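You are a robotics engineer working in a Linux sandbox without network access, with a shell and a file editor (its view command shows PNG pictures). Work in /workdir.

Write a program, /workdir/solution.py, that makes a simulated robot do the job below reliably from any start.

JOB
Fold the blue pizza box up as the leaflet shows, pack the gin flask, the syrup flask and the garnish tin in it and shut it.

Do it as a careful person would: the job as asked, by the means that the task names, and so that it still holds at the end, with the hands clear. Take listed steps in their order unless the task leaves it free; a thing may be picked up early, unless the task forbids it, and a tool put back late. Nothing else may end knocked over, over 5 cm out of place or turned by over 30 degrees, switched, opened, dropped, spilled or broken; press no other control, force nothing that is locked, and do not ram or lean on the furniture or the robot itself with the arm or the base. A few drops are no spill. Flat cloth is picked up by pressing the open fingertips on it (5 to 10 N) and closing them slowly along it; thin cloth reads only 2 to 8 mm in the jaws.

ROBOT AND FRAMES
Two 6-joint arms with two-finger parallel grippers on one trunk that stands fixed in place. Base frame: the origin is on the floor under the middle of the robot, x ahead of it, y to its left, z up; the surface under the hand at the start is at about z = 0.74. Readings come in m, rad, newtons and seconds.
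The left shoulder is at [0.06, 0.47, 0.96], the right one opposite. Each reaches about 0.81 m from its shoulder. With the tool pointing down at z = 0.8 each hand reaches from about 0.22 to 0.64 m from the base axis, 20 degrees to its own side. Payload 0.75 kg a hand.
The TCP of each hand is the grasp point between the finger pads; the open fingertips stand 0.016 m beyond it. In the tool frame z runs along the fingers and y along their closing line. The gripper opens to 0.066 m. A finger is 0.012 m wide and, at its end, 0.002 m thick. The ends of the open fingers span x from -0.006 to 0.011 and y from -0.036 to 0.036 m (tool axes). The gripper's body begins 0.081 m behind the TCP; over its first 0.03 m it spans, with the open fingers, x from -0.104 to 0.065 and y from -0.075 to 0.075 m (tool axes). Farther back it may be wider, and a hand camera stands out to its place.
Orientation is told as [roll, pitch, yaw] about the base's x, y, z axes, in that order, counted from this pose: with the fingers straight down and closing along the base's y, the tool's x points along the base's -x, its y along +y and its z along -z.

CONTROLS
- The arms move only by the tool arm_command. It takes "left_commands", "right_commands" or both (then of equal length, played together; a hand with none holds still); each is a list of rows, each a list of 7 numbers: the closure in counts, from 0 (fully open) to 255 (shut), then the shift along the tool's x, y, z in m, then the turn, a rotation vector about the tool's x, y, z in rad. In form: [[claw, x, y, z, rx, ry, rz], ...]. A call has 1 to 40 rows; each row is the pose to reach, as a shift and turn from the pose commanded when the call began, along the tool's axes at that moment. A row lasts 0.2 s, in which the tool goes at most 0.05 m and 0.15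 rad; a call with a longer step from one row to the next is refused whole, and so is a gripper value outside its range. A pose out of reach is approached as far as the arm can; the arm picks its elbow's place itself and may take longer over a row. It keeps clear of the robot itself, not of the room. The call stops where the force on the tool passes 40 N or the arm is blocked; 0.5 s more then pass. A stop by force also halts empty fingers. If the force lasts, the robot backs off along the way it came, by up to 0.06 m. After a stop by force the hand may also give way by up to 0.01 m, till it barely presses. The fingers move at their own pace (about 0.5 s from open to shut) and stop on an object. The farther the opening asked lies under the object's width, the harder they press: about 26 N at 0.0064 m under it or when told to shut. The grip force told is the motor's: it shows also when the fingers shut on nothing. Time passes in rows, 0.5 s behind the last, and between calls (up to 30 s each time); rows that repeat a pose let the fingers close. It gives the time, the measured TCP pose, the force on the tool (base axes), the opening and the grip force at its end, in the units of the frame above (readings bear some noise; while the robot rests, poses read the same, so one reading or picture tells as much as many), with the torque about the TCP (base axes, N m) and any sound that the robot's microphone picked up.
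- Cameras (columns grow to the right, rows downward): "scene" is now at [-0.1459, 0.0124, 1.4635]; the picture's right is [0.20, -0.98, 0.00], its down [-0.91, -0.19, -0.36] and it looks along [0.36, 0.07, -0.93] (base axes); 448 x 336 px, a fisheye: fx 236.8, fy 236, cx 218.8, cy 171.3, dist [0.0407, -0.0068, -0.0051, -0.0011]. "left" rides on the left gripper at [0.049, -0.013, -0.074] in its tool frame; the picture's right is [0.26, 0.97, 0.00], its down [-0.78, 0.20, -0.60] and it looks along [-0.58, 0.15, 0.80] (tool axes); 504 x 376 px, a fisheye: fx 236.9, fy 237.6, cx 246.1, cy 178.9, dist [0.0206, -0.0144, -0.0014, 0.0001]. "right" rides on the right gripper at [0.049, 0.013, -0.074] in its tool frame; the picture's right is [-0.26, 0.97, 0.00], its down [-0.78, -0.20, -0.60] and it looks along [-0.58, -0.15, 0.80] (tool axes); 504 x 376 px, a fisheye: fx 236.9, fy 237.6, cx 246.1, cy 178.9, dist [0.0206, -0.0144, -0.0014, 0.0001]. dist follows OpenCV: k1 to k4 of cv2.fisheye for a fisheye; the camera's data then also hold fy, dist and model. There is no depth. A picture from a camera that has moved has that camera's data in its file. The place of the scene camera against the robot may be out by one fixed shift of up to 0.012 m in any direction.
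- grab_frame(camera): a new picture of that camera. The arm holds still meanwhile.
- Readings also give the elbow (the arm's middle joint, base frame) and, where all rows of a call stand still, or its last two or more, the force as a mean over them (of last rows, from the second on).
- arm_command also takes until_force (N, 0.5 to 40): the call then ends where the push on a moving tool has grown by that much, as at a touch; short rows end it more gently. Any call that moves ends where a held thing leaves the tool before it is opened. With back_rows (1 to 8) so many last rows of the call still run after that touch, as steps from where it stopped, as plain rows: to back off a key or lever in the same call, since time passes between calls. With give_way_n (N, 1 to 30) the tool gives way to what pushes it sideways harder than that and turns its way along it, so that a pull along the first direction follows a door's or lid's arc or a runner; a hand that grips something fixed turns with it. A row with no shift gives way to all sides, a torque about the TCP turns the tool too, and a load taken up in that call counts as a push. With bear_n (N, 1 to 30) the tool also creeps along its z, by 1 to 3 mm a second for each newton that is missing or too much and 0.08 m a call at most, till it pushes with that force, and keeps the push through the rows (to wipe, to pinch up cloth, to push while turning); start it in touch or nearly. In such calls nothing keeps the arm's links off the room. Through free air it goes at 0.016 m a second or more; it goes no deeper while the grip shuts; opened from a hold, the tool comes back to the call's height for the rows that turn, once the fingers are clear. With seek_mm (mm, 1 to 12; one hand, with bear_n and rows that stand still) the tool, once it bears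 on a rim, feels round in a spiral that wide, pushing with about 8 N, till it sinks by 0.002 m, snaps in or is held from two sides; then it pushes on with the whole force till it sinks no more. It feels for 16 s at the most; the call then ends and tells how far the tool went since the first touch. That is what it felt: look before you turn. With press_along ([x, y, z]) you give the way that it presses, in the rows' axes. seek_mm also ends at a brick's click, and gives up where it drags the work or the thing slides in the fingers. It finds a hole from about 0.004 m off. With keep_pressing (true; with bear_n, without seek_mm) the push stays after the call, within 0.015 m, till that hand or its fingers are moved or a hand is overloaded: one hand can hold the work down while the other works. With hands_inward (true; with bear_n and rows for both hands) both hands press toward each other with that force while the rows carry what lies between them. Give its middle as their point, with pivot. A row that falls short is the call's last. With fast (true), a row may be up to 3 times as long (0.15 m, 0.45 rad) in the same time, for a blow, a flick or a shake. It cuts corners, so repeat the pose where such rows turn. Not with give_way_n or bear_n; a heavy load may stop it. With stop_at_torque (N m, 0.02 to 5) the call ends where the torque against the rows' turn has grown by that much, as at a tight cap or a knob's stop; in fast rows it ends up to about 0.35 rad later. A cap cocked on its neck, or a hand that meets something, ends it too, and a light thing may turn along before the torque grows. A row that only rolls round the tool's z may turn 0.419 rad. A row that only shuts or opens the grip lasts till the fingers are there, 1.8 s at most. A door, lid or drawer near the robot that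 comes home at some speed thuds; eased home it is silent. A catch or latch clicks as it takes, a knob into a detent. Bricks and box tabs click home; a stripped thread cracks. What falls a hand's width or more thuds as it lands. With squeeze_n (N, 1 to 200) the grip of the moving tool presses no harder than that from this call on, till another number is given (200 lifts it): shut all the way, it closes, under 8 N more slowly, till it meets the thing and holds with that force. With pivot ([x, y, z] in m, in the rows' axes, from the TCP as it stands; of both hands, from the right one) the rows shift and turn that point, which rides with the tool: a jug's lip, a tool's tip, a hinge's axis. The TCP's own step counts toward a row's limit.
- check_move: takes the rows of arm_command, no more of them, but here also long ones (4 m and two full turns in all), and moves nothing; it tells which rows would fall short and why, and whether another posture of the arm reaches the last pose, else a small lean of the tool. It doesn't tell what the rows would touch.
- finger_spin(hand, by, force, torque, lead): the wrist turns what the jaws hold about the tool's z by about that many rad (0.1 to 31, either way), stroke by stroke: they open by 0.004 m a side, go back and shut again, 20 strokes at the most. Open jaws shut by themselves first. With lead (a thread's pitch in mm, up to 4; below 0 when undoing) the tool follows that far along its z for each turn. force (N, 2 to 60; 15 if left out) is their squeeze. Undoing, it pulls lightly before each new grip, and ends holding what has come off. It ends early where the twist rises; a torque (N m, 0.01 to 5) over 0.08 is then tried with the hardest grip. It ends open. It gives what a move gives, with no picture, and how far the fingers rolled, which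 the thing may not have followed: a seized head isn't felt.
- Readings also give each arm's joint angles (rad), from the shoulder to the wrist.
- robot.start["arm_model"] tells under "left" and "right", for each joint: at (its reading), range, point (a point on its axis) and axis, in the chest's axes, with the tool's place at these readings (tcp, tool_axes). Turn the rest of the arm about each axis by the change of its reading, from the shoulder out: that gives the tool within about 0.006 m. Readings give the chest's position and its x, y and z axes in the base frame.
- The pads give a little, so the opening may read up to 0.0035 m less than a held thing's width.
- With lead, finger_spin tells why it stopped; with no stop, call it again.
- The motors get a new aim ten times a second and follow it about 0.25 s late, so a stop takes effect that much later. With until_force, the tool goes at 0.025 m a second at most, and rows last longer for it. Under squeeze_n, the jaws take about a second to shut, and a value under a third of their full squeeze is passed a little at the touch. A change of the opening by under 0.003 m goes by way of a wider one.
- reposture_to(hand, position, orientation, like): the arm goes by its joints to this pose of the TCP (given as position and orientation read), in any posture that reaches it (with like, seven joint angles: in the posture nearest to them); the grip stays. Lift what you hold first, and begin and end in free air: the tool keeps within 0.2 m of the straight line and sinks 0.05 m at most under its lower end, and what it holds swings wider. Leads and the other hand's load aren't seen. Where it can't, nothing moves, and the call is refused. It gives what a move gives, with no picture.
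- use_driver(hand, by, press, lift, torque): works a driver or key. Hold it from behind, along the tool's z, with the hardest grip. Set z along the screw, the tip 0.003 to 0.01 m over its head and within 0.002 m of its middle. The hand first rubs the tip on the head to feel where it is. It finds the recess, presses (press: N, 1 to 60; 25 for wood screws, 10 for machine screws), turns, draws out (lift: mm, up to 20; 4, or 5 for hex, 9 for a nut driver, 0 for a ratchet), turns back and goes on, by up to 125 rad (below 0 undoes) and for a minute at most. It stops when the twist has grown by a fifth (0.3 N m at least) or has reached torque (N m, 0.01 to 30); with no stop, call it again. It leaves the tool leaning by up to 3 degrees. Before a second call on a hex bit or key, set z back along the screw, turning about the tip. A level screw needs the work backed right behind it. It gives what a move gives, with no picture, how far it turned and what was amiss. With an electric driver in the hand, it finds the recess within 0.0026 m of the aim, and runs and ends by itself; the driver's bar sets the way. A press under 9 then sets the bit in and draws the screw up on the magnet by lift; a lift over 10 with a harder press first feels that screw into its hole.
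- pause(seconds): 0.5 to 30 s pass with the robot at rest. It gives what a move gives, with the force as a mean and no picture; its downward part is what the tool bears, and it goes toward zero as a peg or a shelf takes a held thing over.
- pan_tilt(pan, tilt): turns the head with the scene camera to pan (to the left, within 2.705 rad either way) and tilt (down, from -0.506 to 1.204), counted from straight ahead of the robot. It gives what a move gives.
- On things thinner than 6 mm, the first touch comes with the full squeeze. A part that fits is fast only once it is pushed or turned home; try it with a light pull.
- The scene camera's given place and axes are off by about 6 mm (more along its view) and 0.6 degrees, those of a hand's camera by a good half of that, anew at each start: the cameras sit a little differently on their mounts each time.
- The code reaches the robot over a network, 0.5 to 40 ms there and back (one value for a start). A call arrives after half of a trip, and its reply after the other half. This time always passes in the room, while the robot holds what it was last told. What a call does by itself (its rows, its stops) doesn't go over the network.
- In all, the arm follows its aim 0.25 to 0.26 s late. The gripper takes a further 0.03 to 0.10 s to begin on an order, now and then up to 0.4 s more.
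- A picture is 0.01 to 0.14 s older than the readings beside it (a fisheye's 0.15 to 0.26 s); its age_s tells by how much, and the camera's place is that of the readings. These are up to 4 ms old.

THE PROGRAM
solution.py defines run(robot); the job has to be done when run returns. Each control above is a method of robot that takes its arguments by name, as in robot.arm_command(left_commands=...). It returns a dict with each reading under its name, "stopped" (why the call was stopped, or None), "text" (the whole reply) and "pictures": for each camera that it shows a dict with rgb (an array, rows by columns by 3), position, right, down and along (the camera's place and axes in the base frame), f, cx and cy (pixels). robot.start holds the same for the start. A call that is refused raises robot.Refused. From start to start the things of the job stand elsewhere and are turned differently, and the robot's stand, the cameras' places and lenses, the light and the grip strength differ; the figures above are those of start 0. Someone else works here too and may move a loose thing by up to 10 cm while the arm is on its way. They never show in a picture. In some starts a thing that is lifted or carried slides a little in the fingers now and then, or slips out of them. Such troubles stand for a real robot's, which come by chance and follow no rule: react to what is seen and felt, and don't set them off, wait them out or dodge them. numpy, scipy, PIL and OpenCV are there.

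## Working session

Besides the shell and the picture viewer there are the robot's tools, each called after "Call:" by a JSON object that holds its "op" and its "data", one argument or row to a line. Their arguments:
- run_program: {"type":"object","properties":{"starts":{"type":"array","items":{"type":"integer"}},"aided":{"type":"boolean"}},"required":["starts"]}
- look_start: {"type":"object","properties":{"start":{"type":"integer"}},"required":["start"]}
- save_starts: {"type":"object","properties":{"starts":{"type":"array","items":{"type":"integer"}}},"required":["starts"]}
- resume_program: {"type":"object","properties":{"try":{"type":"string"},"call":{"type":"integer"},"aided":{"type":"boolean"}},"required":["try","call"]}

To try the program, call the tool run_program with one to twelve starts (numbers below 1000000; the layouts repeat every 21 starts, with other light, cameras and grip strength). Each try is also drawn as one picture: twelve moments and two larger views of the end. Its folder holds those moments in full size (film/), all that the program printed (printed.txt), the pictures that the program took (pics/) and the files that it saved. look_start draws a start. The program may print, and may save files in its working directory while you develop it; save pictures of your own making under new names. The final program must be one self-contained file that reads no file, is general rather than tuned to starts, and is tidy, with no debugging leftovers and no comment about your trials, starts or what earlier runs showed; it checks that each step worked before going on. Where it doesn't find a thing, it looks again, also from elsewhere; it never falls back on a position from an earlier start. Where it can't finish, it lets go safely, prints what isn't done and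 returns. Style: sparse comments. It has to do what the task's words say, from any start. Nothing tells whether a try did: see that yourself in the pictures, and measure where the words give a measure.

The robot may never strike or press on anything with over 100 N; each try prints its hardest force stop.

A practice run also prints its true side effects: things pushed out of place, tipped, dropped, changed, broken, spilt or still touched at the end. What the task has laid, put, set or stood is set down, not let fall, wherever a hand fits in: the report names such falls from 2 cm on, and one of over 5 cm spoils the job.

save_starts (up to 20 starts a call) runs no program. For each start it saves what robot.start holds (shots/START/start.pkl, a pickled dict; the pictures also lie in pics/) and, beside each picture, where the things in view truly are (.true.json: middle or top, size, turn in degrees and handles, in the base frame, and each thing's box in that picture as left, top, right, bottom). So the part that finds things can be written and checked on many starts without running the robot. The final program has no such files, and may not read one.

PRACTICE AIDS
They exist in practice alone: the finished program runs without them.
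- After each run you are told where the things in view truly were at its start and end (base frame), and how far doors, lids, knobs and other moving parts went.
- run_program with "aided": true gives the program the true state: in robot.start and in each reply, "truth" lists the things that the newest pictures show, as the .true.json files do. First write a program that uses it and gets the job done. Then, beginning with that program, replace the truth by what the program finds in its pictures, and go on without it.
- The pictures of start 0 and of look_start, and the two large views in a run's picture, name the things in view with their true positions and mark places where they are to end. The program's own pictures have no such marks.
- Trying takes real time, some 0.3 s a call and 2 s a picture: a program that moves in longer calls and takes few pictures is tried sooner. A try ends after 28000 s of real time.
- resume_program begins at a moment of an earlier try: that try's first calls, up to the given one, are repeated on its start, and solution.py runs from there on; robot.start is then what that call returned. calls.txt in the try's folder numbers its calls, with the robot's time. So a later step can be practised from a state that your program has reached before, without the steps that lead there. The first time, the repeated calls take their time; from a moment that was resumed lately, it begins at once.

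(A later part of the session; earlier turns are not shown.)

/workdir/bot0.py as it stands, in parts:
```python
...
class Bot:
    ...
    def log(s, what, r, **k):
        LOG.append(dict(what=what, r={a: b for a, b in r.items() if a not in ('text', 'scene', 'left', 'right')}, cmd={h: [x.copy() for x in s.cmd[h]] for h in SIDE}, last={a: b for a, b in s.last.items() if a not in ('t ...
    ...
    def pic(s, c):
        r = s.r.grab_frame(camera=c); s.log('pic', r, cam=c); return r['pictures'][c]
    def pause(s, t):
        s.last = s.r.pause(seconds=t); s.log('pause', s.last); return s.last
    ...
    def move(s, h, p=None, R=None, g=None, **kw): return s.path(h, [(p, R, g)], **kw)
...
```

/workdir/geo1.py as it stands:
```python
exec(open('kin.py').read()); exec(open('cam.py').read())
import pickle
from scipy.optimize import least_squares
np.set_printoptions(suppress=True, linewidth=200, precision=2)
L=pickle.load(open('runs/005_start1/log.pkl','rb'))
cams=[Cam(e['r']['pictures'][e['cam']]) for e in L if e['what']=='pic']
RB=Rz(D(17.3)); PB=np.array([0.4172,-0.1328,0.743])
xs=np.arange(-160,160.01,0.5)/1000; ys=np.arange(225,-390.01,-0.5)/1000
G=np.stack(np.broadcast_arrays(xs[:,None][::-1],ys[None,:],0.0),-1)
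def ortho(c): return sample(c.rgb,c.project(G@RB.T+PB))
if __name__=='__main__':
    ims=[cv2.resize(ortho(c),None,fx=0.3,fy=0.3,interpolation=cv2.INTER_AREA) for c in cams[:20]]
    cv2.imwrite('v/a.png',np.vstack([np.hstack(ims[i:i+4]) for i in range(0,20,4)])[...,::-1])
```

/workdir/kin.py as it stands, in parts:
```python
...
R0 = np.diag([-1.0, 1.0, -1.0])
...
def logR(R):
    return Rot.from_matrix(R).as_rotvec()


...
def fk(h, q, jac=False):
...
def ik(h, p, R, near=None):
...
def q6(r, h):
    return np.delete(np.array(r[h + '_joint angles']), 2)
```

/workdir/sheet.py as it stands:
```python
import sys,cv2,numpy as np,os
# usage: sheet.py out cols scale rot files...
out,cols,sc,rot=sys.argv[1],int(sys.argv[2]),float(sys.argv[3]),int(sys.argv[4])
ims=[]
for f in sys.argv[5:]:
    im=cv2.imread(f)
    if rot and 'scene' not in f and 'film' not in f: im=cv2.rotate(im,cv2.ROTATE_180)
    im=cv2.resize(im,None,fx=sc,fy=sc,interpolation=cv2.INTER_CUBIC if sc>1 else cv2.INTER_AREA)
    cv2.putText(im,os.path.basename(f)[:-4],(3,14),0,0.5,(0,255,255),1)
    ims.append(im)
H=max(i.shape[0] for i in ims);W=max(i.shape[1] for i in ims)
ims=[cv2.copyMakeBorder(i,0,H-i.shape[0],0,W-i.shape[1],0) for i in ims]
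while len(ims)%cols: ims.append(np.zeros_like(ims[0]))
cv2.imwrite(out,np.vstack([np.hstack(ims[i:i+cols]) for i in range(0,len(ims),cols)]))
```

View /workdir/v/a.png

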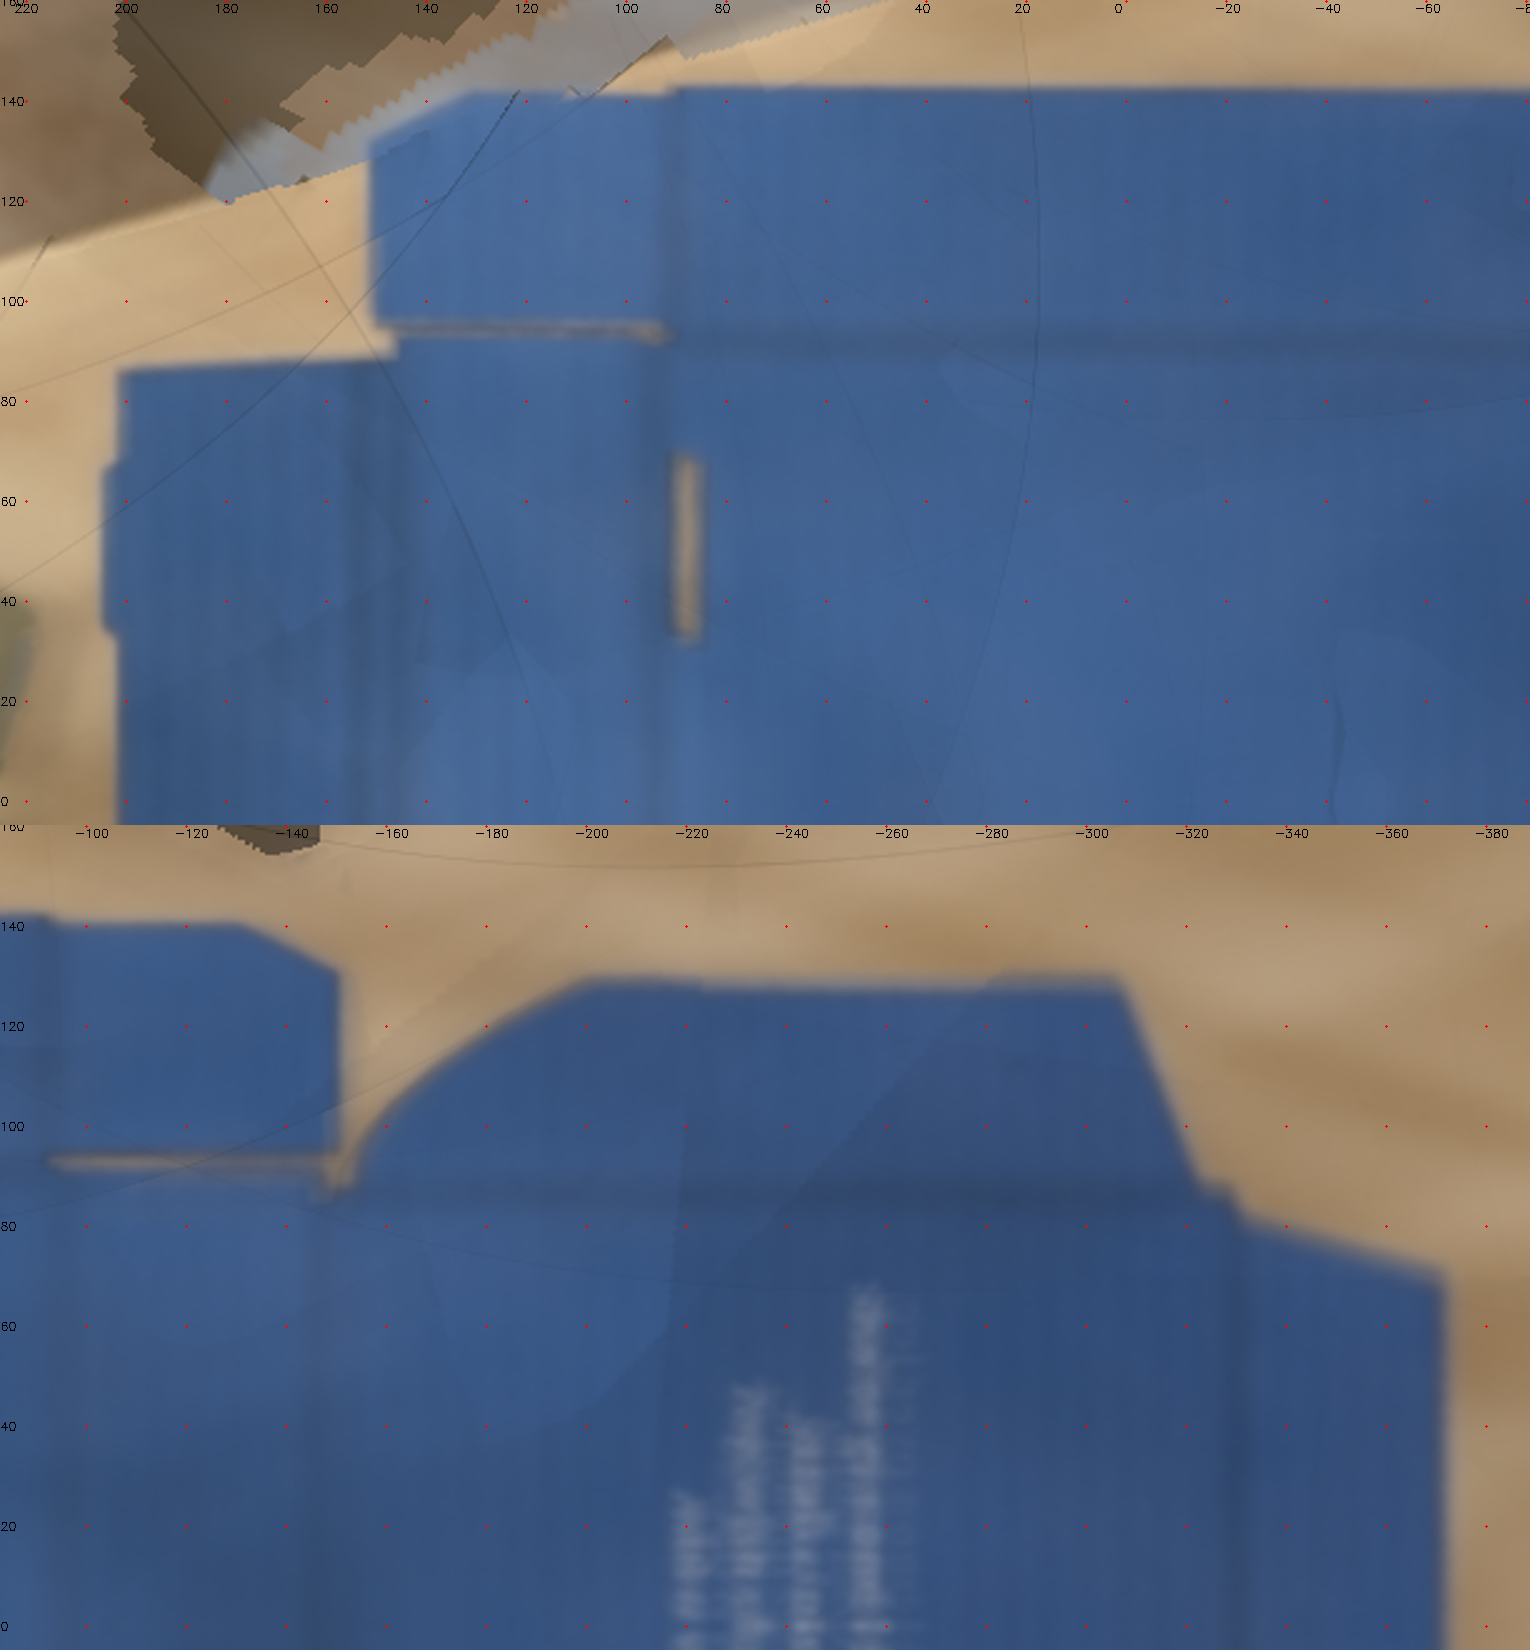

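```bash
cd /workdir; cat > half.txt <<'EOF'
[(0,202),(31,202),None,(34,205),(67,205),None,(70,202),(86.3,202),(88.3,154),None,(95,151.6),(131.5,151.6),(141.3,131),(141.3,94),None,(142.8,91),(142.8,-91),None,(141.3,-94),(141.3,-131),(131.5,-150.5),(95,-150.5),None,(97,-156.5),(105,-162),(113,-171),(120,-182),(128,-198),(128,-306),(88,-322.5),None,(82,-331),(70,-372),(0,-372)]
EOF
python3 geo2.py > /dev/null; cat > an2.py <<'EOF'
from kin import *
import pickle,sys
np.set_printoptions(suppress=True, linewidth=200, precision=1)
L=pickle.load(open('runs/005_start1/log.pkl','rb')); F=pickle.load(open('fit5.pkl','rb'))
h='right';k=0;qp=None;dq=None
for e in L:
    if e['what']=='move' and e['h']==h:
        q=q6(e['r'],h); dq=q-qp if qp is not None else q*0; qp=q
    if e['what']!='pic': continue
    p0,Rr,p,R,n,er=F[k];k+=1
    l=e['last']; pt=np.array(l[h+'_position']); dR=R@Rr.T; ptt=p+dR@(pt-p0)
    J=fk(h,q,True)[2]; d=np.linalg.solve(J,np.r_[ptt-pt,logR(dR)])
    print(n,round(er,2),'dtcp',(ptt-pt)*1000,'dq',np.degrees(d),'dir',np.sign(dq).astype(int),'q',q)
EOF
python3 an2.py
```

```text
195 0.09 dtcp [-2.8  5.7  7.2] dq [ 1.1 -0.6 -1.3 -3.5  2.3  2.2] dir [0 0 0 0 0 0] q [0.3 0.4 2.  0.7 0.6 1. ]
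230 0.2 dtcp [ 2.4 -2.4 -1.6] dq [-0.4  1.  -1.5  0.   1.1  1.8] dir [ 1  1 -1 -1  1 -1] q [ 0.9  1.   0.7 -0.3  1.8 -0.2]
213 0.23 dtcp [ 1.1  5.9 -2.6] dq [ 1.1  1.4 -2.  -0.9  1.4  0.2] dir [-1 -1  1  1 -1  1] q [0.1 0.6 1.4 0.3 1.4 0.8]
208 0.43 dtcp [ 8.7 -6.   1.5] dq [-1.6  0.9 -2.1 -0.7  2.8 -0.6] dir [ 1 -1  1  1 -1  1] q [0.6 0.4 1.9 0.4 0.8 1.2]
324 0.19 dtcp [-0.9  3.  -3.2] dq [ 0.3  0.9 -0.8  0.1  0.6  3.3] dir [ 1  1 -1 -1  1 -1] q [ 0.6  0.6  1.2 -0.1  1.6 -0.5]
171 0.09 dtcp [-1.2  2.8  3. ] dq [ 0.6  0.1 -0.8 -0.5  1.1  0.7] dir [ 0  1  1 -1 -1  1] q [ 0.6  0.7  1.4 -0.1  1.3  0.1]
203 0.2 dtcp [ 2.4  2.4 -4.6] dq [ 0.7  1.5 -1.6 -1.6  1.   3. ] dir [-1 -1  1  1 -1 -1] q [ 0.5  0.5  1.7  0.1  1.  -0.5]
387 0.18 dtcp [ 7.1 -5.6 -2.6] dq [-0.6  0.6 -0.8 -1.2  0.8 -1.5] dir [ 1  1 -1  1  1  1] q [0.9 0.7 1.1 0.4 1.7 1.4]
311 0.21 dtcp [ 0.4 10.1  0.2] dq [ 1.6  1.8 -2.8  0.3  3.1  2.5] dir [-1 -1  1 -1 -1 -1] q [ 0.6  0.2  2.1 -0.4  0.8  0.2]
314 0.25 dtcp [ 5.6 -7.4 -3.6] dq [-0.3  0.3 -0.1 -2.1  0.2 -1.3] dir [ 1  1 -1  1  1  1] q [0.7 0.5 1.4 0.3 1.5 0.8]
165 0.15 dtcp [ 1.   0.5 -0.7] dq [ 0.1  0.9 -1.5 -0.6  1.6  1.9] dir [ 1  1  1 -1 -1 -1] q [ 0.8  0.6  1.4  0.2  1.2 -0.3]
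178 0.21 dtcp [-1.8  6.3  1.6] dq [ 0.5 -0.1 -0.3  0.5 -0.2  0.5] dir [-1  1 -1 -1  1  1] q [ 0.7  1.1  0.6 -0.2  1.9 -0.1]
310 0.18 dtcp [ 2.1 -0.7 -5.2] dq [ 0.2  2.3 -3.2 -0.9  2.4 -0.6] dir [-1 -1  1  1 -1  1] q [0.5 0.8 0.9 0.4 1.7 1.5]
264 0.26 dtcp [ 5.5  2.7 -2.3] dq [-0.1  2.4 -3.6 -0.2  2.7  2.2] dir [ 1 -1  1 -1 -1 -1] q [ 0.7  0.6  1.3 -0.   1.3  0.6]
168 0.19 dtcp [-3.  13.3 -4.2] dq [ 2.  -0.3  1.2 -0.7 -1.7  1.9] dir [-1  1 -1 -1  1 -1] q [ 0.3  0.8  1.  -0.1  1.9  0.5]
234 0.17 dtcp [ 7.9  1.5 -0.2] dq [ 0.6  2.5 -3.9 -2.2  3.2  1.5] dir [-1 -1  1  1 -1  1] q [0.2 0.2 2.  0.5 1.  0.5]
308 0.19 dtcp [ 7.6 -9.7  3. ] dq [-1.5 -0.5  0.4  0.5  1.  -0.8] dir [ 1  1 -1 -1  1  1] q [1.  0.7 1.4 0.1 1.1 1.2]
229 0.24 dtcp [-4.   3.3 -4.3] dq [ 0.8  1.4 -2.4 -1.4  1.8  1.9] dir [-1  1 -1  1  1 -1] q [0.6 1.  0.7 0.5 1.4 1.1]
275 0.28 dtcp [ 5.2  4.1 -0.2] dq [ 0.1  1.6 -2.3 -0.   1.6  0.7] dir [ 0 -1  1 -1 -1 -1] q [0.6 0.2 1.9 0.1 0.9 0.9]
345 0.28 dtcp [4.3 7.3 0.2] dq [ 0.8  1.3 -1.8 -0.2  0.8  3.5] dir [-1 -1  1 -1 -1 -1] q [ 0.5  0.1  2.1 -0.1  0.9  0.1]
262 0.22 dtcp [-0.9 -3.7  0.1] dq [-0.  -0.1  0.1 -0.8  0.6 -0.9] dir [ 1  1 -1  1  1  1] q [0.6 0.8 1.  0.2 1.4 1.3]
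280 0.12 dtcp [11.2 -8.1 -2.1] dq [-1.9  0.5 -0.8  1.4  1.8 -3. ] dir [ 1 -1  1 -1 -1  1] q [1.  0.5 1.6 0.2 0.6 2.1]
152 0.26 dtcp [ 1.1  9.6 -0.4] dq [ 1.1  1.3 -2.3 -0.3  1.7  3.4] dir [-1 -1  1 -1  1 -1] q [0.5 0.5 1.8 0.1 0.9 0.1]
218 0.19 dtcp [ 4.2  4.  -3.1] dq [ 0.6  1.7 -1.7 -0.8  0.9 -0.4] dir [-1 -1  1  1 -1  1] q [0.3 0.  2.2 0.2 0.8 1.2]
217 0.2 dtcp [ 0.1 -0.8 -1.5] dq [ 0.2 -0.   0.5 -0.8 -0.3  1.5] dir [ 1  1 -1 -1  1 -1] q [ 1.   0.7  1.1 -0.3  1.3  0.1]
336 0.22 dtcp [ 6.3 -0.1 -0.7] dq [-0.3  1.1 -1.8 -1.   1.6 -0.9] dir [ 1 -1  1  1 -1  1] q [ 1.   0.5  1.5 -0.   1.   1. ]
```

```bash
cd /workdir; cat > e.py <<'EOF'
def main(b):
    b.move('left', [0.26, 0.26, 1.10], R0, quiet=True)
    b.move('right', [0.26, -0.28, 1.10], R0, quiet=True)
    b.last = b.r.pan_tilt(pan=-0.2, tilt=0.95)
    b.pause(0.5)
    b.pic('scene'); b.pic('left'); b.pic('right')
EOF
cat kin.py bot0.py e.py > solution.py
```

```text
(no output)
```

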